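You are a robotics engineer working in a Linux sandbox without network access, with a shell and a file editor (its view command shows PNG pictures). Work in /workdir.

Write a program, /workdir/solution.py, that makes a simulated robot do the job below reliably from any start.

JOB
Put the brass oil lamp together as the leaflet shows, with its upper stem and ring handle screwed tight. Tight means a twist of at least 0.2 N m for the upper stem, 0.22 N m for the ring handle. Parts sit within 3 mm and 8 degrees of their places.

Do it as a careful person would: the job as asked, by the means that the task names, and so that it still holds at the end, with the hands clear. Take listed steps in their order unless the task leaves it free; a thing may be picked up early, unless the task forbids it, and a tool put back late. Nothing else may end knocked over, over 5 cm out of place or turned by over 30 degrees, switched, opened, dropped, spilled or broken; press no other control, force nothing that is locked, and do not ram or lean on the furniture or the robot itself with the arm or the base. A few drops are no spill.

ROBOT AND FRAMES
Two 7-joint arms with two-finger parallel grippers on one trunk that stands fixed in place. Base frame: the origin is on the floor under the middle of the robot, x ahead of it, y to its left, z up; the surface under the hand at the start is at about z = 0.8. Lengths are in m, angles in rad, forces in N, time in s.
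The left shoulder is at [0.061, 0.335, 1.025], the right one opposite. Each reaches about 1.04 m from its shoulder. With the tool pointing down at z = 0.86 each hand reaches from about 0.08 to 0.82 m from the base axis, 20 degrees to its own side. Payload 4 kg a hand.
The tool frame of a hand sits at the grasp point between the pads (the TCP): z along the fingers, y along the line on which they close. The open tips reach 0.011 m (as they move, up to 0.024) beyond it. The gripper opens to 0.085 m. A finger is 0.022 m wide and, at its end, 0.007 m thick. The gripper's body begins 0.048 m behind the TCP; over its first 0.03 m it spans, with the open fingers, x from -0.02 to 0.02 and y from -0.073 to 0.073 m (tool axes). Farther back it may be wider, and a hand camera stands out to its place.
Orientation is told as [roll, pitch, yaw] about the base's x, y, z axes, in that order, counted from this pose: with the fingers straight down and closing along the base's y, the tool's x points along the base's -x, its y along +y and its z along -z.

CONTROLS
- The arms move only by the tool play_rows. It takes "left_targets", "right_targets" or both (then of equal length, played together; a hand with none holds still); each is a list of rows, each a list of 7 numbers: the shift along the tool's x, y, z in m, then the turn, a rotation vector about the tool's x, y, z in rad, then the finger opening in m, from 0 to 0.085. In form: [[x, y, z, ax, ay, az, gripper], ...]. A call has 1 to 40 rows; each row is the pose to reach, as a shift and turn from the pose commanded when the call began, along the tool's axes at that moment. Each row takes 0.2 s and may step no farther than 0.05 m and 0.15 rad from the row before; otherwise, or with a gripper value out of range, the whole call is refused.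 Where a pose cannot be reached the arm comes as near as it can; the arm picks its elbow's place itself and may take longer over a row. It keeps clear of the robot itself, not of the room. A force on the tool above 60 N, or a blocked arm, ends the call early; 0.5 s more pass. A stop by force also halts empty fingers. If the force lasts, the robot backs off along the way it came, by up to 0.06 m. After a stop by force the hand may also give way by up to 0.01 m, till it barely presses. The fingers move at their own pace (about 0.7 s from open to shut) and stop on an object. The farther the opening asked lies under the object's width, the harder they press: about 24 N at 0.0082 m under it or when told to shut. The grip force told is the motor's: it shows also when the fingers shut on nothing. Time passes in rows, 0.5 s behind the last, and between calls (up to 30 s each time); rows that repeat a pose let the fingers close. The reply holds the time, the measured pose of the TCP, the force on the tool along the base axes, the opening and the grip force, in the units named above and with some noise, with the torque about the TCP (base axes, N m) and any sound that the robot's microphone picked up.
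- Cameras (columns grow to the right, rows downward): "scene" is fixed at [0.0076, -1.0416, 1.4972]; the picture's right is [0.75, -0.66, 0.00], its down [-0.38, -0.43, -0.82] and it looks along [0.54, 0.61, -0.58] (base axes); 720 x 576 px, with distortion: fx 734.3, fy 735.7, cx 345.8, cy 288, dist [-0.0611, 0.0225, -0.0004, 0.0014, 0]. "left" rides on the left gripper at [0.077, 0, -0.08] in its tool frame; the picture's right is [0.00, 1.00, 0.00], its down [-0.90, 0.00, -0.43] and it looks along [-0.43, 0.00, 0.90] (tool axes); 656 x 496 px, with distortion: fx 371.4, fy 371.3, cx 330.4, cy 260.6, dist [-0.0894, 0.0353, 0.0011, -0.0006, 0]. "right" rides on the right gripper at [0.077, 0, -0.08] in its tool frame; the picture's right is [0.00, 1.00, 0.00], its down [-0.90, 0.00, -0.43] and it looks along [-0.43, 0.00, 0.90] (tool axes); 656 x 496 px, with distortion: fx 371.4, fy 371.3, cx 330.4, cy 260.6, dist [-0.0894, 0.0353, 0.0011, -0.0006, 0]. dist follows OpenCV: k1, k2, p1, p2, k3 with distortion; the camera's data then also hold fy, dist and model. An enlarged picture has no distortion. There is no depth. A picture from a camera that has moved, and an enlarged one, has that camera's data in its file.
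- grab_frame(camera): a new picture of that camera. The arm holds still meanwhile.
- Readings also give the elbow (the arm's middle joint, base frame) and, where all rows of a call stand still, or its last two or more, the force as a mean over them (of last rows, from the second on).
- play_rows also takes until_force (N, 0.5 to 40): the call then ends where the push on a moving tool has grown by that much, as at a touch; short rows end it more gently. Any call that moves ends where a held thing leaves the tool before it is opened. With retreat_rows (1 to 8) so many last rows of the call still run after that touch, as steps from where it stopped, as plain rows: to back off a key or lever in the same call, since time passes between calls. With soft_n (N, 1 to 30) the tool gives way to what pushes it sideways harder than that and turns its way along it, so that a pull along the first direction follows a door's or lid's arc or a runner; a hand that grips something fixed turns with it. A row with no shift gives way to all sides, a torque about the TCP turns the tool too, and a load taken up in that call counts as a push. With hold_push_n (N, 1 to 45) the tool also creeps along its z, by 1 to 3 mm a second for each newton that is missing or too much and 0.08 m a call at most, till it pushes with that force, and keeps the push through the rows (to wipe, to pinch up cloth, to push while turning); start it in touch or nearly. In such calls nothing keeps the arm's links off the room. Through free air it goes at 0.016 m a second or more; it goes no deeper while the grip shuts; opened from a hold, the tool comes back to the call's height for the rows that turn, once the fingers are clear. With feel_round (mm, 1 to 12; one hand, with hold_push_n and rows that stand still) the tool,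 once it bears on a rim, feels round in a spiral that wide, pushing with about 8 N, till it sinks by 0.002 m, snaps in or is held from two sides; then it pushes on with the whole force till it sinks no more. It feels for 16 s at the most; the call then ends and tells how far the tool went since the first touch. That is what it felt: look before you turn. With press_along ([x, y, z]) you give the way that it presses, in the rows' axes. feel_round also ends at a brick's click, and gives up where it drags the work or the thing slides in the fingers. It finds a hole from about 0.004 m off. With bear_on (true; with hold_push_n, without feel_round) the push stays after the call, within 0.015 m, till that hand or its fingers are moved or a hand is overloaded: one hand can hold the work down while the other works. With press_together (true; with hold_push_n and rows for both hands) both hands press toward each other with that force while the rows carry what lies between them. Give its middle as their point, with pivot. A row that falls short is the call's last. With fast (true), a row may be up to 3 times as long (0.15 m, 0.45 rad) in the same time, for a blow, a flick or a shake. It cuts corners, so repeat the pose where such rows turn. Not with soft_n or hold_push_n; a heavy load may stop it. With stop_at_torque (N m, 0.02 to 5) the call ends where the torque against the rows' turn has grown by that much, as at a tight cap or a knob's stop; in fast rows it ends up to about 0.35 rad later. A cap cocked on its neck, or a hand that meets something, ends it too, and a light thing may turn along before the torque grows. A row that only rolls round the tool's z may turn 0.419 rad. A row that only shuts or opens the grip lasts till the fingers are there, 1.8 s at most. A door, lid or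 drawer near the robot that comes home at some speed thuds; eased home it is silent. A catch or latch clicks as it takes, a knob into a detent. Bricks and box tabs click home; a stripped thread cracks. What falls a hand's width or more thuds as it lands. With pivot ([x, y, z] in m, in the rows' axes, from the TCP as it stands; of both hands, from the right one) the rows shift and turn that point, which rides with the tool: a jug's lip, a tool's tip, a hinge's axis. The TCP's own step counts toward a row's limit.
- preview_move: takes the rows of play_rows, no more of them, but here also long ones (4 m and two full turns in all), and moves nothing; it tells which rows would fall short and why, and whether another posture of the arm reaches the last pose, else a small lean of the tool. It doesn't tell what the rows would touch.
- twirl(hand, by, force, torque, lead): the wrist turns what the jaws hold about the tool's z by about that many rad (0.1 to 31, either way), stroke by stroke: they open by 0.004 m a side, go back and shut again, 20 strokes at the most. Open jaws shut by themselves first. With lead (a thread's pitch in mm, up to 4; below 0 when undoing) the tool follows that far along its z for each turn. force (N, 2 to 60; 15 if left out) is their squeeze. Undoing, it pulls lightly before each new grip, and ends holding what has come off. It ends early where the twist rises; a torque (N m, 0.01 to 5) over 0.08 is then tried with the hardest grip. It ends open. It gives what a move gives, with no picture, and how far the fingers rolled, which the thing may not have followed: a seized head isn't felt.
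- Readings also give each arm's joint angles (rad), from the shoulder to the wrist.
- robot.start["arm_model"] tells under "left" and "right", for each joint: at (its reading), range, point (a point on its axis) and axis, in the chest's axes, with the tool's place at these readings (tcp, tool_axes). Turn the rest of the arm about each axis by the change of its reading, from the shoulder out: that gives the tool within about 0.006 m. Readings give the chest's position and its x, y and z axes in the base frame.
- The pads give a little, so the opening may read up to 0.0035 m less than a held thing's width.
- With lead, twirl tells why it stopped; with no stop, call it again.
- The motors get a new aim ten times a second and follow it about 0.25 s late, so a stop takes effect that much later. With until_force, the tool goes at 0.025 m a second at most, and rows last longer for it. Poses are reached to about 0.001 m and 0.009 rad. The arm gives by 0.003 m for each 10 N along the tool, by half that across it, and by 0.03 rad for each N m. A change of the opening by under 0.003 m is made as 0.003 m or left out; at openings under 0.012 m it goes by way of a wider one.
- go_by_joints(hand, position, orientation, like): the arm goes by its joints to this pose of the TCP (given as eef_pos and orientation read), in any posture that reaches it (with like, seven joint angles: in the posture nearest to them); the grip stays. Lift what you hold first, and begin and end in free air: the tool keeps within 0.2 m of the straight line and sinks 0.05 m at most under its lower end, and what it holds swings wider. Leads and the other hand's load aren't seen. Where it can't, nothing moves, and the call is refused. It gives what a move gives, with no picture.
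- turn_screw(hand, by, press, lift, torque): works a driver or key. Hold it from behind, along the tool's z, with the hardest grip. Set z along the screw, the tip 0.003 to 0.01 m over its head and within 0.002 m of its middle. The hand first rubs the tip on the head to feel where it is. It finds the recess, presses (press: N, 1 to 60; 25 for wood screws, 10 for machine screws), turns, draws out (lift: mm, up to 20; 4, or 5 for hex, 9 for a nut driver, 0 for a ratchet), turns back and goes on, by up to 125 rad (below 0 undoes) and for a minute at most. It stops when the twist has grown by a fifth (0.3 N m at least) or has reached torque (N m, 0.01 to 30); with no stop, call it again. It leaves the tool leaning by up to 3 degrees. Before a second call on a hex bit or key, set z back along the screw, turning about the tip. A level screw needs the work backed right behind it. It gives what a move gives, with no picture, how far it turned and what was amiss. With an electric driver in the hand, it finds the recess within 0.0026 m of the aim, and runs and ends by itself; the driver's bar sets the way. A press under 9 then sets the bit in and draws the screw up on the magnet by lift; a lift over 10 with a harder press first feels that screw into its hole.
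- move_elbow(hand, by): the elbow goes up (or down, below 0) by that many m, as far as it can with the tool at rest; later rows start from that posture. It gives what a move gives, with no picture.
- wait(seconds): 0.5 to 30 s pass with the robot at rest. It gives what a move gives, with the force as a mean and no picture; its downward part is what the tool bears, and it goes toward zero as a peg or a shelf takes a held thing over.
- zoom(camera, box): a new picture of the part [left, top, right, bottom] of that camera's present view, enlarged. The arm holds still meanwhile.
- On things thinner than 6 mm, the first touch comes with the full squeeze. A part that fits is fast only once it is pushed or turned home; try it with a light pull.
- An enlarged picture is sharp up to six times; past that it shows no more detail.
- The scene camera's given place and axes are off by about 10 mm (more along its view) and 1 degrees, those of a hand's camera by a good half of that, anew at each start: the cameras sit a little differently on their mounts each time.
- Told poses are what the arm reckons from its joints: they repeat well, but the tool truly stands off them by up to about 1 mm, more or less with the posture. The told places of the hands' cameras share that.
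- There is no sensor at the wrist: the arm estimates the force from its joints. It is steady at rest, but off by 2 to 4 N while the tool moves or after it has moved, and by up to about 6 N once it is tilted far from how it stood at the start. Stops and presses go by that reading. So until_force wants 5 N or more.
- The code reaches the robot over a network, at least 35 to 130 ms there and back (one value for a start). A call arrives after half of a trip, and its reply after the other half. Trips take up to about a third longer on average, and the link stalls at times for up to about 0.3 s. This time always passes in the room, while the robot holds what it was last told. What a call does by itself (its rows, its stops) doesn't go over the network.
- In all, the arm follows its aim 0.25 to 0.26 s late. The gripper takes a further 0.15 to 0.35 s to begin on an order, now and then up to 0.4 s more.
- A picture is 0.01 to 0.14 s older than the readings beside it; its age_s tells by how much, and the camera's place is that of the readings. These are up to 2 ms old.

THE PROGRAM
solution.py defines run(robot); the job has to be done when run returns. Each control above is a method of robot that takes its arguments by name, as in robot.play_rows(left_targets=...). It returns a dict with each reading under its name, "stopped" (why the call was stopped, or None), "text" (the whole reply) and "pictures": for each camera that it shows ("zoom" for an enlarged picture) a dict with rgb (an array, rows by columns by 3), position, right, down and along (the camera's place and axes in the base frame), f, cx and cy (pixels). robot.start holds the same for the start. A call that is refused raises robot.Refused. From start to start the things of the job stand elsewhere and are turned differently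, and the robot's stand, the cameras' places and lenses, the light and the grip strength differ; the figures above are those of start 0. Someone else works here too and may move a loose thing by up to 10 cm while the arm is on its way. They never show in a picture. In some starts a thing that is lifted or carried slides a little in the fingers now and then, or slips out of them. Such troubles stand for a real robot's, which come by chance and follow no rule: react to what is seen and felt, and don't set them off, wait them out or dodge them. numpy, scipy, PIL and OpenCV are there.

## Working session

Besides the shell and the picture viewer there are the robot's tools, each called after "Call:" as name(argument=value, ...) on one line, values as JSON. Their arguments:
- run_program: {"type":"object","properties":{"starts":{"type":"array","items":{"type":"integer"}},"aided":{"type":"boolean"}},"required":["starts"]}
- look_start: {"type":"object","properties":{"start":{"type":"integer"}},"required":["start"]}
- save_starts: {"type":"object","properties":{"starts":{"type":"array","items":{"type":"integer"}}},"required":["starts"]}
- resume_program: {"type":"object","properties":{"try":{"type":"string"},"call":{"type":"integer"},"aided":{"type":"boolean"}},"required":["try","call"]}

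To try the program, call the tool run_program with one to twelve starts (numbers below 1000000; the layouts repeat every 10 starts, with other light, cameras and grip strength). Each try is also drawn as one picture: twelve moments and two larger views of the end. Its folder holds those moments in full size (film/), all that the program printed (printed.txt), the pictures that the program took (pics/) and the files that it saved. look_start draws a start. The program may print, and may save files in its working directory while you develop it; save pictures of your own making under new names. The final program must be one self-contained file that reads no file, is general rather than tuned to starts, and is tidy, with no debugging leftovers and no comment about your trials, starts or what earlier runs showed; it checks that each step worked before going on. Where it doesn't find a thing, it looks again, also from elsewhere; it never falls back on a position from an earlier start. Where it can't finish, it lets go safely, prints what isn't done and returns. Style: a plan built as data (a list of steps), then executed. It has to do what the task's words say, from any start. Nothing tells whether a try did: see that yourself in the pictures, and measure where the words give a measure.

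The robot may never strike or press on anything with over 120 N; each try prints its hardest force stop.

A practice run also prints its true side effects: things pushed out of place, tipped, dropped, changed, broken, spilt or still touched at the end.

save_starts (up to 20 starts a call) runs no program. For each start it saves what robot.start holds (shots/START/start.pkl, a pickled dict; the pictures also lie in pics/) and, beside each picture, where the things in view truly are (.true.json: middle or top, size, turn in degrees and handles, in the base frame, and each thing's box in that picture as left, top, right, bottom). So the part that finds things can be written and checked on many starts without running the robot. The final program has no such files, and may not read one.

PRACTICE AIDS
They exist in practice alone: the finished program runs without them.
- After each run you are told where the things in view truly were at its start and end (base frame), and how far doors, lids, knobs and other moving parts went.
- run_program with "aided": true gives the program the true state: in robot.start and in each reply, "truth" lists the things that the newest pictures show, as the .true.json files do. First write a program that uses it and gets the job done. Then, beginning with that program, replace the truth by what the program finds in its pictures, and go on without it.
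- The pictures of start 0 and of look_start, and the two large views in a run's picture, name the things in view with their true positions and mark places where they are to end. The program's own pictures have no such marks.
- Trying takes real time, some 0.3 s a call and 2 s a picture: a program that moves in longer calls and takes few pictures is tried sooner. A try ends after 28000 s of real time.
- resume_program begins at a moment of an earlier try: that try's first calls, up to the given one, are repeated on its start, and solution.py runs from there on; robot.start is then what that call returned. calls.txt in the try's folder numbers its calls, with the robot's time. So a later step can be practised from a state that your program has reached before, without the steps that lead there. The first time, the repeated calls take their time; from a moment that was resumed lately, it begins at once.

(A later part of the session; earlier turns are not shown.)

```bash
cd /workdir && cat src/n_handle.py
```

```text
# ---------------------------------------------------------------- measuring parts in the hand and on the lamp

SWELL = 0.3 * MM
IN_HAND = (1.5 * MM, 0.6 * MM, 1.5 * MM, 0.015, 0.1, 0.015)
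SEATED = (1.5 * MM, 1.5 * MM, 1.5 * MM, 0.04, 0.04, 0.05)


def standing(thing, shift=2.5 * MM, rise=1 * MM):
    """A guess at a thing that can only have shifted and turned on its spot."""
    return Guess(*thing.body, (shift, shift, rise, 1e-4, 1e-4, 0.1 if thing.kind.turns else 1e-4), swell=SWELL)


def twists(thing):
    """Poses to which a standing thing may have been turned."""
    turns = np.arange(0.15, np.pi / thing.kind.turns, 0.15) if thing.kind.turns else ()
    return [thing.T @ spin(side * turn) for turn in turns for side in (1, -1)]


def slides(arm):
    """Poses to which the held thing may have sunk and swung between the pads."""
    down, tip = unit(0.2 * UP - arm.T[2, :3] * (1, 0, 1)), fingertip(arm.gap) * UP
    return [arm.T @ pose(rot(EY * turn), tip) @ pose(p=MM * (sunk * down + aside * np.cross(EY, down)) - tip) @ arm.hold
            for sunk, aside, turn in itertools.product((0, 8, 16, 24), (0, -7, 7), (0, -0.25, 0.25))]


def fit_again(guess, starts, views, others, drifts):
    """The guess, or one fitted from another of these starts that the pictures bear out clearly better."""
    best = guess
    for T in starts if guess.doubtful else ():
        other = replace(guess, T=T)
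        fit([other], views, others, (5, 3, 1.5, 0.8), drifts)
        best = other if other.support > max(best.support, guess.support + 0.08) and other.shown.sum() > 0.5 * guess.shown.sum() else best
    return best


def departure(before, thing, after):
    """How far a thing's surface has gone from one pose to another, at the most."""
    points = thing.kind.shape.cloud(6 * MM)
    if not thing.kind.turns:
        after = after @ spin(-heading(inv(before) @ after))
    return np.linalg.norm(apply(after, points) - apply(before, points), axis=1).max()


def line_up(bench, arm, held, views):
    """Slides the lamp and the second camera to where two views show its larger parts; a thin rod alone is easily mistaken."""
    parts = [part for part in bench.things if part not in bench.loose and part.kind in (FOOT, PAN, FONT, LID, STEM, BAR)]
    guesses = [standing(part, 0.6 * MM, 0.7 * MM) for part in parts]
    others = [*bench.bodies([arm.load, *parts]), arm.body, arm.other.body]
    _, drift, slid = fit([held, *guesses], views, others, (5, 3, 1.5, 0.8), (0.0, 2 * MM), 2 * MM)
    note("line up", slid / MM, drift / MM, [guess.support for guess in guesses])  # dev
    if any(guess.clear for guess in guesses):
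        bench.slide_lamp(slid)
        views[1].T = shifted(views[1].T, -drift)


def sight(bench, arm, host, mouth):
    """Measures with both cameras how the held thing sits in the fingers and where its host stands.

    Gives the larger change, or None if the pictures don't show the thing.
    """
    thing, stood = arm.load, host.T
    views = [zoom_on(eye, np.r_[thing.corners, mouth + 0.012 * np.r_[np.eye(3), -np.eye(3)]], 4 * MM) for eye in (arm, arm.other)]
    [keep(v, "sight", kind=thing.kind.name, T=thing.T, tool=arm.T, host=host.kind.name, H=host.T, others=[(t.kind.name, t.T) for t in bench.things if t not in (thing, host)]) for v in views]  # dev
    held, drifts = Guess(*thing.body, IN_HAND, arm.T, SWELL), (0.0, 1.5 * MM)
    if host.kind is not FONT:
        line_up(bench, arm, held, views)
    lamp, others = standing(host, 1 * MM, 0.7 * MM), [*bench.bodies([thing, host]), arm.body, arm.other.body]
    fit([held, lamp], views, others, (4, 2.5, 1.5, 0.8, 0.5), drifts)
    if held.doubtful or lamp.support < 0.5:
        note("poor sight", held.borne / held.shown, lamp.borne / lamp.shown)  # dev
        held = fit_again(held, slides(arm), views, [*others, host.body], drifts)
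        lamp = fit_again(lamp, twists(host), views, [*others, (held.shape, held.T)], drifts)
        fit([held, lamp], views, others, (2.5, 1.5, 0.8, 0.5), drifts)
    D = inv(arm.T) @ held.T @ inv(thing.T) @ arm.T  # dev
    note("sight", thing.kind.name, held.borne / held.shown, D[:3, 3] / MM, rotvec(D[:3, :3]) / DEG, "lamp", lamp.borne / lamp.shown, (lamp.shown / MM).round(), (lamp.T - host.T)[:3, 3] / MM, heading(lamp.T @ inv(host.T)) / DEG)  # dev
    if lamp.shown.sum() > 30 * MM and lamp.support < 0.3:
        withdraw(arm)
        check_seats(bench, {eye.hand: eye for eye in (arm, arm.other)}, [host])
        raise Trouble(f"the {host.kind.name} is not where it was")
    if held.refuted or not held.clear:
        return None
    stands = lamp.T if lamp.clear else host.T
    change = max(departure(thing.T, thing, held.T), departure(stood, host, stands))
    arm.hold, thing.T = inv(arm.T) @ held.T, held.T
    bench.slide_lamp((stands - host.T)[:3, 3])
    bench.move(host, stands)
    return change


def astray(bench, arms, things, views):
    """Measures the lamp in these views; gives the things that they don't show in their seats, with how much they show of each."""
    hosts, hands = [thing.host for thing in things], [arm.body for arm in arms.values()]
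    shown = [thing for thing in dict.fromkeys([*bench.done.values(), *things]) if thing in things or (thing and thing in hosts)]
    bearers = [thing for thing in shown if thing in hosts or thing.kind in (FOOT, FONT, BAR)]

    def fitted():
        guesses = {thing: standing(thing, 0.4 * MM) if thing in bearers else Guess(*thing.body, SEATED, swell=SWELL) for thing in shown}
        slid = fit(list(guesses.values()), views, bench.bodies(shown) + hands, (4, 2.5, 1.5, 0.8), 1.5 * MM, 2.5 * MM)[-1]
        note("slid", slid / MM)  # dev
        bench.slide_lamp(slid * any(guesses[thing].clear for thing in bearers))
        return guesses

    guesses = fitted()
    for thing in bearers:
        guess = fit_again(guesses[thing], twists(thing), views, bench.bodies([thing]) + hands, 1.5 * MM)
        if guess.clear and departure(thing.T, thing, guess.T) > 3 * MM:
            note("shoved", thing.kind.name, (guess.T - thing.T)[:3, 3] / MM, heading(guess.T @ inv(thing.T)) / DEG)  # dev
            bench.move(thing, guess.T)
            guesses = fitted()
    [keep(v, "check", others=[(t.kind.name, t.T) for t in bench.things], fitted=[(t.kind.name, g.T) for t, g in guesses.items()]) for v in views]  # dev
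    doubtful = {}
    for thing, guess in guesses.items():
        off = apply(guess.T, thing.kind.shape.middle) - thing.middle
        note("check", thing.kind.name, guess.borne / guess.shown, (guess.shown / MM).round(), off / MM, rotvec(guess.T[:3, :3] @ thing.T[:3, :3].T) / DEG)  # dev
        if guess.clear and thing in bearers:
            bench.move(thing, guess.T)
        if thing in things and not (guess.clear and (thing in bearers or np.linalg.norm(off[:2]) < 4 * MM) and abs(off[2]) < 2.8 * MM):
            doubtful[thing] = guess.shown.max()
    return doubtful


def check_seats(bench, arms, needed):
    """Checks that these parts sit on the lamp, and so do the loosely held ones in sight; looks closer where in doubt."""
    things = [thing for thing in bench.things if thing in needed or (thing.host and thing.kind in (WICK, BAR, SHADE))]
    views = [zoom_on(arm, np.concatenate([thing.corners for thing in things]), 15 * MM) for arm in arms.values()]
    sites = {thing: Site(thing.middle, thing.kind.shape.radius + 0.025, [thing.kind])
             for thing, shown in astray(bench, arms, things, views).items() if thing in needed or shown > 45 * MM}
    examine(bench, arms, list(sites.values()))
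    for thing, site in sites.items():
        thing.lost = not site.views or bool(astray(bench, arms, [thing], site.views))
    lost = [thing.kind.name for thing in sites if thing.lost]
    if lost:
        raise Trouble(f"not in its seat: {', '.join(lost)}")


# ---------------------------------------------------------------- taking and putting down

SINKING = 26 * MM  # how far a part may slide down in the fingers and still be held


def creep(arm, goal, pace, force):
    """Goes straight to a pose by so much a row; tells whether a touch stopped it."""
    return arm.line(goal, pace, until_force=force)


def withdraw(arm):
    """Draws a hand straight out of a tight place: upward with its load, or else open and the way it came."""
    stance, arm.stance = arm.stance, None
    if stance and arm.load:
        arm.line(shifted(arm.T, (stance.above - arm.T)[2, 3] * UP), 0.008)
    elif stance:
        arm.fingers(stance.opening)
        arm.line(shifted(arm.T, (stance.back - stance.tool)[:3, 3]), 0.012)


def reach_round(bench, arm, thing, stance, eyes, rise):
    """Brings the open fingers round a thing, after a last look at it."""
    if not arm.other.stance:
        make_way(bench, arm.other)
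    arm.fingers(stance.opening)
    travel(bench, arm, stance.q_back)
    arm.line(stance.back)
    guess, views = standing(thing, rise=rise), [zoom_on(eye, thing.corners) for eye in eyes]
    [keep(v, "close", kind=thing.kind.name, T=thing.T) for v in views]  # dev
    guess.slack = (*guess.slack[:5], 0.1 if thing.kind.turns or thing.T[2, 2] < 0.99 else 1e-4)
    fit([guess], views, bench.bodies([thing]) + fingers_in(views[0]), (4, 2.5, 1.5, 0.8), (0.0, 1.5 * MM)[:len(views)])
    change, moved = guess.T @ inv(thing.T), departure(thing.T, thing, guess.T)
    note("pick", thing.kind.name, arm.hand, guess.borne / guess.shown, (guess.shown / MM).round(), (apply(change, thing.middle) - thing.middle) / MM, heading(change) / DEG)  # dev
    if guess.clear:
        bench.move(thing, guess.T)
    elif thing.host:
        check_seats(bench, {eye.hand: eye for eye in eyes}, [thing])
    else:
        thing.lost = True
    if not guess.clear or moved > 6 * MM:
        raise Trouble(f"the {thing.kind.name} is not where it was")
    arm.line(change @ stance.back)
    arm.stance = stance
    if creep(arm, change @ stance.tool, 5 * MM, 12):
        thing.lost = not thing.host
        raise Trouble(f"the fingers met something on the way to the {thing.kind.name}")


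def put_straight_down(bench, arm):
    """Lowers what an arm holds till it touches something, and lets go."""
    start = arm.T
    creep(arm, shifted(start, (bench.table - arm.load.corners[:, 2].min()) * UP), 3 * MM, 7)
    arm.load = None
    arm.fingers(arm.gap + 10 * MM)
    arm.line(shifted(arm.T, (start - arm.T)[:3, 3]))


def pick(bench, transfer):
    arm, thing, stance = transfer.arm, transfer.thing, transfer.pick
    bench.tried.append((thing.kind, arm.hand, transfer.hold))
    reach_round(bench, arm, thing, stance, [arm], 0.2 * MM)
    arm.fingers(0)
    note("gripped", arm.gap / MM, transfer.width / MM, arm.read("finger_force"))  # dev
    if abs(arm.gap - transfer.width) > 4.5 * MM:
        thing.lost = True
        raise Trouble(f"the fingers missed the {thing.kind.name}")
    arm.load, arm.hold = thing, inv(stance.tool) @ stance.part
    arm.origin, gap = arm.T @ arm.hold, arm.gap
    if arm.other.load is thing:
        arm.origin = arm.other.origin
        let_go(arm.other)
    withdraw(arm)
    if abs(arm.gap - gap) > 1.8 * MM:
        thing.lost = True
        put_straight_down(bench, arm)
        raise Trouble(f"the {thing.kind.name} has slid in the fingers")


def let_go(arm):
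    arm.load = None
    withdraw(arm)


def glide(bench, arm, goal):
    """Carries a heavy load to a pose slowly and level, so that it does not swing; tells whether there was such a way."""
    space = Space(bench, arm)
    for rise in (0.0, 0.03, 0.06):
        corners = [arm.T, shifted(arm.T, ((goal - arm.T)[2, 3] + rise) * UP), shifted(goal, rise * UP), goal]
        tools = np.concatenate([between(a, b, 6 * MM, 0.04) for a, b in zip(corners, corners[1:])])
        path = arm.chain.follow(arm.q, tools)
        if path is not None and np.isfinite(arm.chain.strain(path)).all() and space.room(path).min() > 6 * MM:
            note("glide", rise)  # dev
            arm.rows(tools)
            return True
    return False


def carry(bench, arm, stance):
    make_way(bench, arm.other)
    if not (arm.load.kind is FOOT and glide(bench, arm, stance.above)):
        travel(bench, arm, stance.q_above)
        arm.line(stance.above)


def come_down(bench, arm, stance):
    """Carries a part to the lamp, the last of the way straight down and by touch, since it may have sunk in the fingers."""
    higher = shifted(stance.above, SINKING * UP)
    path = arm.chain.follow(stance.q_above, between(stance.above, higher, 0.015))
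    reached = path is not None and np.isfinite(arm.chain.strain(path)).all()
    start = replace(stance, above=higher, q_above=path[-1]) if reached else stance
    note("come down", reached)  # dev
    carry(bench, arm, start)
    arm.stance = start
    creep(arm, stance.above, 5 * MM, 7)


def set_down(bench, arm, stance):
    """Carries the held thing to a place on the table, lowers it till it rests there and lets go."""
    carry(bench, arm, stance)
    arm.stance = stance
    creep(arm, shifted(stance.part @ inv(arm.hold), -1 * MM * UP), 2 * MM, 7)
    arm.load.T = stance.part
    let_go(arm)


def stance_with_load(bench, arm, goal):
    """The best way to put down at a goal what an arm holds, as it holds it; or None."""
    return Stances(bench, arm, arm.load, goal, inv(arm.hold)[None], [arm.gap]).best(0)


# ---------------------------------------------------------------- sliding a part into its seat

def poor_sight(tools):
    """A cost for tool poses whose camera looks upward, or along the line on which the other hand's camera looks."""
    along = tools[..., :3, :3] @ unit(-CAMERA[:3, 3])
    return ramp(np.abs(along[..., 1]), 0.65, 0.9) + 0.6 * ramp(along[..., 2], -0.1, 0.3)


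def showing_pose(bench, arm, mouth):
    """The nearest free pose beside the present one at which the held thing does not hide mouth from the hand's camera."""
    own = np.r_[apply(arm.hold, arm.load.kind.shape.cloud(3 * MM)), finger_shape(round(arm.gap / MM)).cloud(3 * MM)]
    ways = spin(np.arange(12) * np.pi / 6)[:, :3, 0]
    space = Space(bench, arm)
    for T in shifted(arm.T, np.concatenate([[np.zeros(3)], *(ways * r for r in np.arange(0.01, 0.09, 0.006))])):
        local = apply(inv(T), mouth) - CAMERA[:3, 3]
        if angle_between(own - CAMERA[:3, 3], local).min() * np.linalg.norm(local) > 11 * MM:
            path = arm.chain.follow(arm.q, between(arm.T, T, 0.015))
            if path is not None and space.room(path).min() > 5 * MM:
                return T
    return arm.T


def feel_for_mouth(arm):
    """Has a part that bears on the rim of its seat feel round for the way in; tells whether it sank."""
    height = arm.T[2, 3]
    arm.play(np.zeros((2, 6)), hold_push_n=5, feel_round=3, press_along=(-arm.T[2, :3]).tolist())
    note("felt", (arm.T[2, 3] - height) / MM)  # dev
    return arm.T[2, 3] < height - 2 * MM


def slide_in(arm, stance, tool, depth, short):
    """Lowers the held part by depth towards the tool pose at which it is seated, stopping short of it; tells whether it went in."""
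    arm.line(shifted(tool, (depth + 10 * MM) * UP), 0.01)
    arm.stance = stance
    arm.line(shifted(tool, (depth + 4 * MM) * UP), 2 * MM)
    note("over", (arm.T - tool)[:3, 3] / MM - (0, 0, depth / MM + 4))  # dev
    touched = creep(arm, shifted(tool, max(depth - 8 * MM, short) * UP), 1 * MM, 6)
    note("entry", touched, (arm.T - tool)[:3, 3] / MM - (0, 0, depth / MM))  # dev
    if touched and arm.load.kind is SHADE:
        keep(arm.other.zoom(arm.load.T[:3, 3], 0.03), "watch")  # dev
        touched = not feel_for_mouth(arm)
    if not touched and (rest := (arm.T - tool)[2, 3] - short) > 1 * MM:
        touched = creep(arm, shifted(arm.T, -rest * UP), 3 * MM if depth > 20 * MM else 1 * MM, 10)
        note("slide", touched, (arm.T - tool)[:3, 3] / MM)  # dev
    keep(arm.other.zoom(arm.load.middle, 0.04), "watch")  # dev
    height = (arm.T - tool)[2, 3]
    return height < short + 4 * MM and not (touched and height > depth - 4 * MM)


# ---------------------------------------------------------------- screwing

PITCH, THREAD_TURNS, WRIST_RANGE = 1.25 * MM, 4.0, 5.98
BRISK, STEADY, SLOW = 0.4, 0.08, 0.03  # rolls in a row


@dataclass
class Brace:
    """How the free hand holds the lamp from the side.

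    grips: (place in mm, width in mm, heading from which the hand comes in degrees).
    """
    kind: Kind
    grips: list


@dataclass
class Thread:
    """How a part is screwed. Lengths are in mm, twists in N m.

    width: what the pads hold; span: what the open fingers turn round; height: the TCP's over the part's underside;
    brace: how the other hand helps; spun: whether the part is round, so that it can be run down in long strokes.
    """
    width: float
    span: float
    height: float
    least_twist: float
    most_twist: float
    brace: Brace = None
    spun: bool = False


class Winder:
    """A hand that stands over a threaded part with its open fingers round it, and follows it down to its seat."""

    def __init__(self, arm, thing, thread, seat):
        self.arm, self.thing, self.thread = arm, thing, thread
        self.axis, self.lowest = arm.T[:2, 3], seat[2] + thread.height * MM
        self.firm = thread.least_twist + 0.05

    @property
    def turns_left(self):
        return THREAD_TURNS - self.thing.wound

    def roll_back(self, angle):
        """Rolls the open hand back and brings it over the part's middle again."""
        self.arm.roll(-angle, BRISK)
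        self.arm.line(pose(self.arm.T[:3, :3], (*self.axis, self.lowest + PITCH * max(self.turns_left, 0))))

    def twist(self, grip, *rolls):
        """Grips, makes each roll (angle clockwise, pace, limit of the twist) and opens again; tells whether a twist stopped it."""
        arm = self.arm
        arm.fingers(grip)
        if abs(arm.gap - self.thread.width * MM) > 4.5 * MM:
            raise Trouble("the fingers have lost the part that they turn")
        start, left = arm.T, arm.roll_left
        stopped = any(arm.roll(by, pace, stop_at_torque=limit) for by, pace, limit in rolls if by)
        turned = left - arm.roll_left
        turned += wrap(heading(start @ inv(arm.T)) - turned)
        self.thing.wound += turned / (2 * np.pi)
        if abs(turned - np.pi) < 0.75:
            self.axis = (start + arm.T)[:2, 3] / 2
        moment, gap, force, z = arm.read("moment")[2], arm.gap, arm.read("finger_force"), arm.T[2, 3]  # dev
        arm.fingers(arm.stance.opening)
        note("wring", rolls, stopped, turned, "twist", moment - arm.read("moment")[2], self.axis / MM, (z - self.lowest) / MM, "wound", self.thing.wound, gap / MM, force)  # dev
        spy(arm)  # dev
        return stopped

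    def stroke(self, grip, by, pace, limit):
        """Twists as far as the wrist lets it, after rolling back if need be."""
        if self.arm.roll_left < min(by + 0.4, np.pi - 0.3):
            self.roll_back(np.pi)
        return self.twist(grip, (min(by, self.arm.roll_left - 0.35), pace, limit))

    def wind_up_wrist(self):
        """Rolls the open hand back to the end of the wrist's range; gives how far it can then roll in one go."""
        arm = self.arm
        for _ in range(3):
            if arm.roll_left < WRIST_RANGE - 0.1:
                self.roll_back(WRIST_RANGE - arm.roll_left)
        return next((by for by in np.arange(6.9, 6.2, -0.15) if arm.can_roll(by)), arm.roll_left - 0.35)

    def run_down(self):
        """Turns the part to its seat with as few fresh grips as can be, since each one can shake the wick holders out."""
        for _ in range(6):
            if self.turns_left < 0.05:
                break
            most = self.wind_up_wrist()
            free = np.clip(2 * np.pi * (self.turns_left - 0.2), 0, most)
            if self.twist(0.0, (free, BRISK, 1.0), (min(most - free, np.pi), STEADY, self.firm)):
                return True
        return False

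    def ease(self):
        """Undoes the part by a quarter turn if it has been wound home before."""
        if self.turns_left < 0.3:
            self.thing.wound = THREAD_TURNS
            self.stroke(0.0, -np.pi / 2, 0.5 * STEADY, 2 * self.thread.most_twist)

    def holds(self, twist):
        """Gives a short turn with the hardest grip; tells whether the part stood up to this twist."""
        return self.stroke(0.0, 0.6, SLOW, twist)

    def tighten(self):
        """Turns a seated part as tight as the pads can without harm; tells whether that is well over what is needed."""
        return self.holds(self.firm) and (self.holds(self.thread.most_twist) or (self.turns_left < -0.15 and self.holds(self.firm)))

    def wind_home(self):
        """Turns the part till it seats, by half turns with a light grip unless it can be spun, and tightens it; tells whether it got tight.

        The arm's estimate of the twist wanders, so a stop counts only near the thread's end or if it comes again and again.
        """
        stopped, stalls = self.thread.spun and self.run_down(), 0
        for _ in range(24):
            if (self.turns_left < (0.2 if stopped else -0.1) or stalls > 2) and self.tighten():
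                return True
            before = self.turns_left
            stopped = self.stroke((self.thread.width - 3) * MM, np.pi, STEADY, self.firm)
            stalls = stalls + 1 if before - self.turns_left < 0.05 else 0
        return False


def bracing(bench, arm, brace, winding):
    """The best stance in which an arm can brace the lamp clear of a hand that rolls at the pose winding, or None."""
    thing, rows = bench.part(brace.kind), []
    for (place, width, side), tilt in itertools.product(brace.grips, (-45, -60, -75, 70, 80, 90, 100)):
        tips = tool_pose(np.multiply(place, MM), side * DEG + np.pi * (tilt > 0), tilt * DEG)
        rows.append((tips @ pose(p=(6 * MM - fingertip(width * MM)) * UP), width * MM, abs(abs(tilt) - 90) / 90 + abs(side) / 300))
    holds = Holds(*map(np.array, zip(*rows)), look_alikes(thing.kind)).fitting(thing.kind)
    swept = np.concatenate([apply(winding @ turn, hand_corners(0.055)) for turn in spin(np.arange(72) * 5 * DEG)])
    holds = holds[hand_room(thing.T @ holds.poses, 0.04, swept) > 8 * MM]
    stances = Stances(bench, arm, thing, Goal(thing.T @ holds.turns, 0.0), holds.poses, holds.widths + 3 * MM)
    found = [replace(stance, cost=stance.cost + cost) for n, cost in enumerate(holds.costs) if (stance := stances.best(n))]
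    return min(found, key=lambda stance: stance.cost, default=None)


def hold_still(bench, arm, brace):
    """Has a hand hold a part of the lamp so that it neither rattles nor turns along; tells whether there was a way to."""
    stance = bracing(bench, arm, brace, arm.other.T)
    note("steady", stance and (stance.cost, stance.tool[:3, 2], stance.tool[2, 0], stance.opening))  # dev
    if stance:
        reach_round(bench, arm, bench.part(brace.kind), stance, [arm], 0.2 * MM)
        arm.fingers(0)
        note("braced", arm.gap / MM, arm.read("finger_force"), arm.read("force"))  # dev
    return bool(stance)


def bar_skew(bench):
    """By how much the bar is turned from the nearest two of the font's arms."""
    return wrap(4 * heading(bench.part(BAR).T @ inv(bench.part(FONT).T))) / 4


def line_up_bar(bench, arm):
    """Has the hand that holds the bar turn it in line with the font's arms."""
    bar, start = bench.part(BAR), arm.T
    note("skew", bar_skew(bench) / DEG)  # dev
    turns = spin(np.linspace(0, -bar_skew(bench), 2 + int(abs(bar_skew(bench)) / 0.03))[1:])
    arm.rows(bar.T @ turns @ inv(bar.T) @ start, until_force=8)
    bench.move(bar, bar.T @ spin(heading(arm.T @ inv(start))))
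```

```bash
cd /workdir && cat src/p_steps.py src/q_run.py src/o_place.py
```

```text
# ---------------------------------------------------------------- the steps

TRIMS = np.array([0, 7, 14, 21]) * MM
MEETINGS = np.array([(-0.02, 0.0, 0.36), (-0.02, 0.12, 0.3), (0.0, 0.16, 0.2)])
FOOT_SLIDE = 0.07  # the heavy foot may sink this far in the fingers
BAR_LEAD = 4 * DEG  # tightening the ring handle draws the bar round by about this much


def best_transfer(bench, arms, thing, holds, goals, best=None):
    """The best way for either arm to take a thing to one of these goals, if it is better than the one given."""
    for arm in sorted(arms.values(), key=lambda arm: -SIDE[arm.hand] * thing.middle[1]):
        best = plan_transfer(bench, arm, thing, holds, goals, best.cost - 0.3 if best else np.inf) or best
    note("plan", thing.kind.name, len(holds.turns), len(goals), describe(best))  # dev
    return best


def put_away(bench, arm):
    """Puts down what an arm holds: where it came from or at a free place."""
    for goal in itertools.chain([Goal(arm.origin[None], 0.035)], table_goals(bench, arm.load)):
        stance = stance_with_load(bench, arm, goal)
        if stance:
            return set_down(bench, arm, stance)
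    raise Trouble(f"there is no place to put down the {arm.load.kind.name}")


def set_aside(bench, arms, thing, trim=0.0):
    """Moves a thing to a free place, as upright as one grip can get it, and looks how it lies; tells whether there was a way."""
    goals, roomier = list(table_goals(bench, thing)), bench.trimmed(thing.middle, trim)
    transfer = best_transfer(roomier, arms, thing, edge_grasps() if thing.kind is SHADE else grasps(thing.kind, rough=True), goals)
    if thing.kind is not SHADE and (not transfer or transfer.place.part[2, 2] < 0.9):
        transfer = best_transfer(roomier, arms, thing, pinches(thing, 40 if trim else 12), goals, transfer)
    if transfer:
        pick(bench, transfer)
        set_down(bench, transfer.arm, transfer.place)
        find_again(bench, arms, thing)
    return bool(transfer)


def plan_relay(bench, arms, shade, goal):
    """The best way for one hand to hold up a shade by its tab and for the other to take it on to a goal, or None."""
    by_tab, relays = edge_grasps()[edge_grasps().widths < 20 * MM], []
    for giver, meeting in itertools.product(arms.values(), MEETINGS):
        side = SIDE[giver.hand]
        poses = pose(rot(45 * DEG * side * EX), bench.spot + meeting * (1, side, 1)) @ YAWS
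        first = plan_transfer(bench, giver, shade, by_tab, [Goal(poses, 0.0, lambda tools: 2 + 2 * side * tools[..., 1, 2])])
        if first:
            crowded = bench.with_clutter(np.r_[bench.clutter, Space.of_arm(giver, first.place.q_above, -0.01)])
            second = plan_transfer(crowded, giver.other, Thing(SHADE, first.place.part), grasps(SHADE), [goal])
            note("relay", meeting, describe(first), "||", describe(second))  # dev
            relays += [(first, replace(second, thing=shade))] if second else []
    return min(relays, key=lambda relay: relay[0].cost + relay[1].cost, default=None)


def hand_over(bench, first, second):
    pick(bench, first)
    carry(bench, first.arm, first.place)
    first.arm.stance = first.place
    pick(bench, second)


def take(bench, arms, kind, goal):
    """Gets a part into a hand that can put it at a goal; gives that arm and its stance.

    Where no grip serves, the part is first laid down more handily, or its neighbours are moved away.
    A shade that has fallen flat cannot be stood up, so it is handed over.
    """
    for arm in (arm for arm in arms.values() if arm.load):
        stance = arm.load.kind is kind and stance_with_load(bench, arm, goal)
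        if stance:
            return arm, stance
        put_away(bench, arm)
    for _ in range(4):
        things = sorted((thing for thing in bench.loose if thing.kind is kind), key=lambda thing: -thing.middle[2])
        if not things:
            raise Trouble(f"the {kind.name} is not to be seen")
        for thing in things:
            transfer = best_transfer(bench, arms, thing, grasps(kind), [goal])
            if transfer:
                pick(bench, transfer)
                return transfer.arm, transfer.place
        relay = kind is SHADE and plan_relay(bench, arms, things[0], goal)
        if relay:
            hand_over(bench, *relay)
            return relay[1].arm, relay[1].place
        away = {other: reach_of(other, things[0].middle) for other in bench.loose if other.kind not in (kind, FOOT, SHADE)}
        neighbours = sorted((other for other in away if away[other] < 0.09), key=away.get)
        if not any(set_aside(bench, arms, thing, trim) for trim in TRIMS for thing in things + neighbours):
            break
    raise Trouble(f"there is no way to bring the {kind.name} to its place")


def stand(bench, arms, step):
    """Stands the foot where a hand can come straight down on the finished lamp."""
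    foot = bench.part(FOOT)
    bench.spot = lamp_spot(bench, arms)
    note("spot", bench.spot / MM, foot.T[:3, 3] / MM, bench.edge)  # dev
    for arm in arms.values():
        choose_rest(bench, arm, bench.spot)
    for thing in bench.loose:
        if thing is not foot and reach_of(thing, bench.spot) < FOOT_ROOM and not set_aside(bench, arms, thing):
            raise Trouble(f"the {thing.kind.name} cannot be moved out of the foot's way")
    if np.linalg.norm(foot.T[:3, 3] - bench.spot) > 5 * MM:
        set_down(bench, *take(bench, arms, FOOT, Goal(shifted(YAWS, bench.spot), FOOT_SLIDE)))
    foot.T = pose(p=foot.T[:3, 3])
    check_seats(bench, arms, [foot])
    return foot


def seats(bench, step):
    """The poses in which a step's part may end."""
    host = bench.part(step.host)
    turns = look_alikes(SHADE) if step.kind is SHADE else YAWS
    if step.kind is BAR:
        turns = spin(heading(bench.part(FONT).T) + BAR_LEAD - heading(host.T)) @ look_alikes(FONT)
    return host.T @ shifted(turns, np.array(step.seat) * MM)


def nearest_seat(bench, step, T):
    poses = seats(bench, step)
    return poses[np.argmax((poses[:, :3, :3] * T[:3, :3]).sum((1, 2)))]


def insert(bench, arm, stance, step):
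    """Takes aim with the part that is held over its seat and slides it in; where it meets the rim, it aims a little aside.

    The hand moves sideways only after a first look has shown that the part hangs clear.
    """
    thing, depth, misses = arm.load, step.depth * MM, 0
    for look in range(9):
        mouth = nearest_seat(bench, step, stance.part)[:3, 3] + depth * UP
        if look:
            arm.line(showing_pose(bench, arm, mouth))
        change = sight(bench, arm, bench.part(step.host), mouth)
        if change is None:
            break
        if departure(stance.part, thing, stance.tool @ arm.hold) > 5 * MM:
            raise Trouble(f"the {thing.kind.name} has slid in the fingers")
        if look and change < 2.5 * MM:
            aside = 0.8 * MM * np.sqrt(misses) * rot(2.4 * misses * UP) @ EX
            if slide_in(arm, stance, shifted(nearest_seat(bench, step, stance.part), aside) @ inv(arm.hold), depth, step.short * MM):
                return
            withdraw(arm)
            misses += 1
    withdraw(arm)
    put_away(bench, arm)
    raise Trouble(f"the {thing.kind.name} could not be brought into its seat")


def shade_hand(bench):
    return "left" if sum(thing.T[1, 3] for thing in bench.things if thing.kind is SHADE) > 0 else "right"


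def far_slot_first(bench, T):
    """The look-alike of the bar's pose that has its second slot away from the shades' side, where either hand can fill it."""
    return T if T[1, 0] * SIDE[shade_hand(bench)] > 0 else T @ spin(np.pi)


def slot_reach(bench, arms, bars):
    """For each pose of the bar, a cost for how awkwardly the arm on the shades' side gets to its two slots."""
    arm = arms[shade_hand(bench)]
    tools = tool_pose([[(x, 0, 0.095)] for x in (SLOT_RADIUS, -SLOT_RADIUS)], np.array([90, -90]) * DEG, 30 * DEG)
    costs = arm.chain.postures((bars[:, None, None] @ tools).reshape(-1, 4, 4))[1].reshape(len(bars), 2, -1).min(2)
    note("slots", arm.hand, costs.ravel(), [heading(T) / DEG for T in bars])  # dev
    return 2 * np.minimum(costs, 3).sum(1)


def mount(bench, arms, step):
    """Slides a part over its rod or into its socket and lets it settle."""
    poses = seats(bench, step)
    later = slot_reach(bench, arms, poses) if step.kind is BAR else 0.0
    arm, stance = take(bench, arms, step.kind, Goal(poses, (step.depth + 14) * MM, lambda tools: poor_sight(tools) + later))
    thing = arm.load
    come_down(bench, arm, stance)
    with contextlib.suppress(Slip):
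        insert(bench, arm, stance, step)
    seat = nearest_seat(bench, step, stance.part)
    thing.T, thing.host, thing.lost = far_slot_first(bench, seat) if step.kind is BAR else seat, bench.part(step.host), False
    let_go(arm)
    bench.done[step] = thing
    check_seats(bench, arms, [thing])
    return thing


def winding_stance(bench, arms, thing, thread):
    """The arm that best comes straight down on a threaded part while the other braces the lamp, and its stance."""
    hold, goal, options = pose(TOOL_DOWN, thread.height * MM * UP), Goal(thing.T @ look_alikes(thing.kind), 0.0), []
    for arm in arms.values():
        stance = Stances(bench, arm, thing, goal, hold[None], [thread.span * MM]).best(0)
        if stance:
            brace = thread.brace and bracing(bench, arm.other, thread.brace, stance.tool)
            note("screw", arm.hand, stance.cost, stance.q_back, "brace", brace and brace.cost)  # dev
            options.append((stance.cost + (0.5 * brace.cost if brace else 4), arm, stance))
    if not options:
        raise Trouble(f"no hand can come down on the {thing.kind.name}")
    return min(options, key=lambda option: option[0])[1:]


def screw(bench, arms, step):
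    """Screws a part that stands on its thread tight; the bar under the ring handle is kept in line meanwhile."""
    thing, thread = bench.part(step.kind), step.thread
    arm, stance = winding_stance(bench, arms, thing, thread)
    reach_round(bench, arm, thing, stance, [arm, arm.other], 2 * MM)
    start, seat = arm.T, apply(thing.host.T, np.array(step.seat) * MM)
    winder = Winder(arm, thing, thread, seat)
    try:
        if thread.brace and hold_still(bench, arm.other, thread.brace):
            winder.ease()
            line_up_bar(bench, arm.other)
        tight = winder.wind_home()
    finally:
        turned = spin(heading(arm.T @ inv(start)) if thing.kind.turns else 0.0)
        thing.T = shifted(pose(thing.T[:3, :3]) @ turned, seat + PITCH * max(winder.turns_left, 0) * UP)
    withdraw(arm.other)
    withdraw(arm)
    if not tight:
        raise Trouble(f"the {thing.kind.name} does not get tight")
    check_seats(bench, arms, [thing])
    if thing.kind is RING and abs(bar_skew(bench)) > 7 * DEG:
        raise Trouble("the bar is out of line")
    thing.kind is RING and note("skew", bar_skew(bench) / DEG)  # dev
    return thing


def finish(bench, arms, step):
    """Takes the hands away and checks the parts that nothing holds down."""
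    for arm in arms.values():
        get_ready(bench, arm)
    check_seats(bench, arms, [thing for thing in bench.things if thing.kind in (WICK, BAR, RING, SHADE)])


@dataclass(eq=False)
class Step:
    """One thing to do. Lengths are in mm.

    seat: where the part ends in its host's frame; depth: how far it slides to get there; short: how high over it the fingers open.
    """
    action: callable
    kind: Kind = None
    host: Kind = None
    seat: tuple = None
    depth: float = 0.0
    short: float = 2.0
    thread: Thread = None

    def __str__(self):
        return self.action.__name__ + (f" the {self.kind.name}" if self.kind else "")


BY_A_SLOT = Brace(BAR, [((58, 0, 8), 24.4, 0), ((58, 12, 8), 10.6, 90), ((58, -12, 8), 10.6, -90)])

PLAN = [
    Step(stand, FOOT),
    Step(mount, BALUSTER, FOOT, (0, 0, 28), 144),
    Step(mount, PAN, FOOT, (0, 0, 66), 106),
    Step(mount, BEAD, FOOT, (0, 0, 82), 90),
    Step(mount, FONT, FOOT, (0, 0, 100), 72),
    *[Step(mount, WICK, FONT, (x, y, 27.6), 12.4) for x, y in ((58, 0), (-58, 0), (0, 58), (0, -58))],
    Step(mount, LID, FOOT, (0, 0, 140), 32),
    Step(mount, STEM, FOOT, (0, 0, 165), 7, short=0),
    Step(screw, STEM, seat=(0, 0, 160), thread=Thread(26, 26, 32, least_twist=0.2, most_twist=0.42, spun=True)),
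    Step(mount, BAR, STEM, (0, 0, 40), 36),
    Step(mount, COLLAR, STEM, (0, 0, 54.2), 21.8),
    Step(mount, RING, STEM, (0, 0, 71.5), 4.5, short=-2.5),
    Step(screw, RING, seat=(0, 0, 66.2), thread=Thread(6.4, 36, 50, least_twist=0.22, most_twist=0.38, brace=BY_A_SLOT)),
    *[Step(mount, SHADE, BAR, (x, 0, 3.2), 12.8) for x in (58, -58)],
    Step(finish),
]


# ---------------------------------------------------------------- carrying out the plan

ATTEMPTS = 7


def get_bearings(bench, arms, step):
    """Frees the hands from tight places, and looks for the parts that have gone astray or that a step needs."""
    for arm in arms.values():
        withdraw(arm)
    if bench.drop_lost() or step.kind in bench.missing:
        search(bench, arms)


def next_step(bench):
    return next((step for step in PLAN if step not in bench.done), None)


def carry_out(bench, arms):
    """Does the steps in their order; after a setback it goes back to the first one that is not done."""
    setbacks = dict.fromkeys(PLAN, 0)
    while step := next_step(bench):
        try:
            get_bearings(bench, arms, step)
            step = next_step(bench)
            bench.done[step] = step.action(bench, arms, step)
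            bench.tried.clear()
            checkpoint("s%d" % PLAN.index(step), (bench, arms))  # dev
        except Trouble as trouble:
            print(f"Setback ({step}): {trouble}")
            note("SETBACK", step, trouble), checkpoint("trouble", (bench, arms))  # dev
            setbacks[step] += 1
            if setbacks[step] == ATTEMPTS:
                raise


def give_up(bench, arms):
    """Puts down what the hands hold and takes them away."""
    for arm in arms.values():
        with contextlib.suppress(Trouble):
            withdraw(arm)
        for unload in (put_away, put_straight_down):
            with contextlib.suppress(Trouble):
                if arm.load:
                    unload(bench, arm)
        with contextlib.suppress(Trouble):
            if arm.rest is not None:
                make_way(bench, arm)


def run(robot):
    robot = Recorder(robot)  # dev
    bench, readings = Bench(), dict(robot.start)
    arms = {hand: Arm(robot, hand, readings) for hand in HANDS}
    arms["left"].other, arms["right"].other = arms["right"], arms["left"]
    readings.pop("pictures")  # dev
    try:
        survey(bench, arms)
        checkpoint("survey", (bench, arms))  # dev
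        carry_out(bench, arms)
        print("The lamp is together.")
    except Trouble as trouble:
        give_up(bench, arms)
        print(f"Gave up: {trouble}. Not done: {'; '.join(str(step) for step in PLAN if step not in bench.done)}.")


# ---------------------------------------------------------------- room on the table

RING_TOP, FOOT_ROOM = 0.285, 0.075
YAWS = spin(np.arange(24) * np.pi / 12)


def lamp_spot(bench, arms):
    """A place for the foot on the bare table, near enough for a hand to come straight down on the lamp's top.

    Where the foot stands now will do if that is nearly as good as any.
    """
    y, back = (g.ravel() for g in np.meshgrid(np.arange(-0.16, 0.161, 0.005), np.arange(0.075, 0.26, 0.005)))
    spots = np.c_[np.polyval(bench.edge, y) + back, y, np.full(len(y), bench.table)]
    away = np.linalg.norm(spots - bench.part(FOOT).T[:3, 3], axis=1)
    cost = np.min([arm.chain.postures(tool_pose(spots + RING_TOP * UP, 0, 0))[1].min(1) for arm in arms.values()], 0)
    cost += 0.6 * ramp(back, 0.11, 0.075) + 2 * np.abs(y - bench.part(FOOT).T[1, 3]) - 0.2 * (away < 4 * MM)
    cost[bench.ground(spots, FOOT.shape.high[0] + 5 * MM) > bench.table] = np.inf
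    if len(bench.clutter):
        cost += 5 * ramp(cKDTree(bench.clutter[:, :2]).query(spots[:, :2])[0], 0.2, 0.08) ** 2
    for thing in bench.things:
        if thing.kind is not FOOT:
            room = reach_of(thing, spots)
            cost += 0.6 * (room < FOOT_ROOM) + 0.15 * ramp(room, FOOT_ROOM + 0.03, FOOT_ROOM)
    if np.isinf(cost.min()):
        raise Trouble("the table has no free place for the foot within reach")
    return spots[cost.argmin()]


def reach_of(thing, spots):
    """How near a thing comes to each of these spots, seen from above."""
    return cKDTree(apply(thing.T, thing.kind.shape.cloud(3 * MM))[:, :2]).query(spots[..., :2])[0]


def free_spots(bench, thing, count=4):
    """Level places with room round them where a thing can be put for a while, each with its cost."""
    radius, grid = thing.kind.shape.radius, field_points(0.015).reshape(-1, 2)
    spots = np.c_[grid, bench.ground(np.c_[grid, grid[:, 0]], radius + 3 * MM)]
    points = np.concatenate([bench.clutter] + [apply(T, shape.cloud(6 * MM)) for shape, T in bench.bodies([thing])[len(bench.mats):]])
    room = np.minimum(cKDTree(points[:, :2]).query(grid)[0], np.linalg.norm(grid - bench.spot[:2], axis=1) - FOOT_ROOM - 0.01) - radius
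    inside = spots[:, 0] - np.polyval(bench.edge, spots[:, 1]) - radius
    cost = 2 * ramp(room, 0.07, 0.005) ** 2 + ramp(inside, 0.08, 0.02) + 3 * np.abs(spots[:, 0] - 0.58) + np.linalg.norm(spots - thing.middle, axis=1)
    level = spots[:, 2] == bench.ground(spots, -min(radius + 3 * MM, 0.04))
    cost[(room < 0.005) | (inside < 0.02) | (np.abs(spots[:, 1]) > 0.42) | (spots[:, 0] > 0.8) | ~level] = np.inf
    for _ in range(count):
        if np.isfinite(cost.min()):
            spot = spots[cost.argmin()]
            yield spot, cost.min()
            cost[np.linalg.norm(spots - spot, axis=1) < 0.08] = np.inf


def table_goals(bench, thing):
    """Free places on the table for a thing, with the poses in which it can rest there; the more upright the better."""
    kind = thing.kind
    for spot, cost in free_spots(bench, thing):
        lying = [grounded(bench, kind, R @ turn[:3, :3], spot) for R in resting(kind)[kind in (WICK, SHADE):]
                 for turn in look_alikes(kind, 1)[:None if kind.turns and abs(R[2, 2]) < 0.99 else 1]]
        poses = np.concatenate([pose(p=spot) @ YAWS @ pose(p=-spot) @ T for T in lying])
        poses = poses[bench.above_ground(poses, kind.shape.vertices) > -1 * MM]
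        yield Goal(poses, 0.03, lambda tools, costs=cost + 3 * angle_between(poses[:, :3, 2], UP): costs)
```

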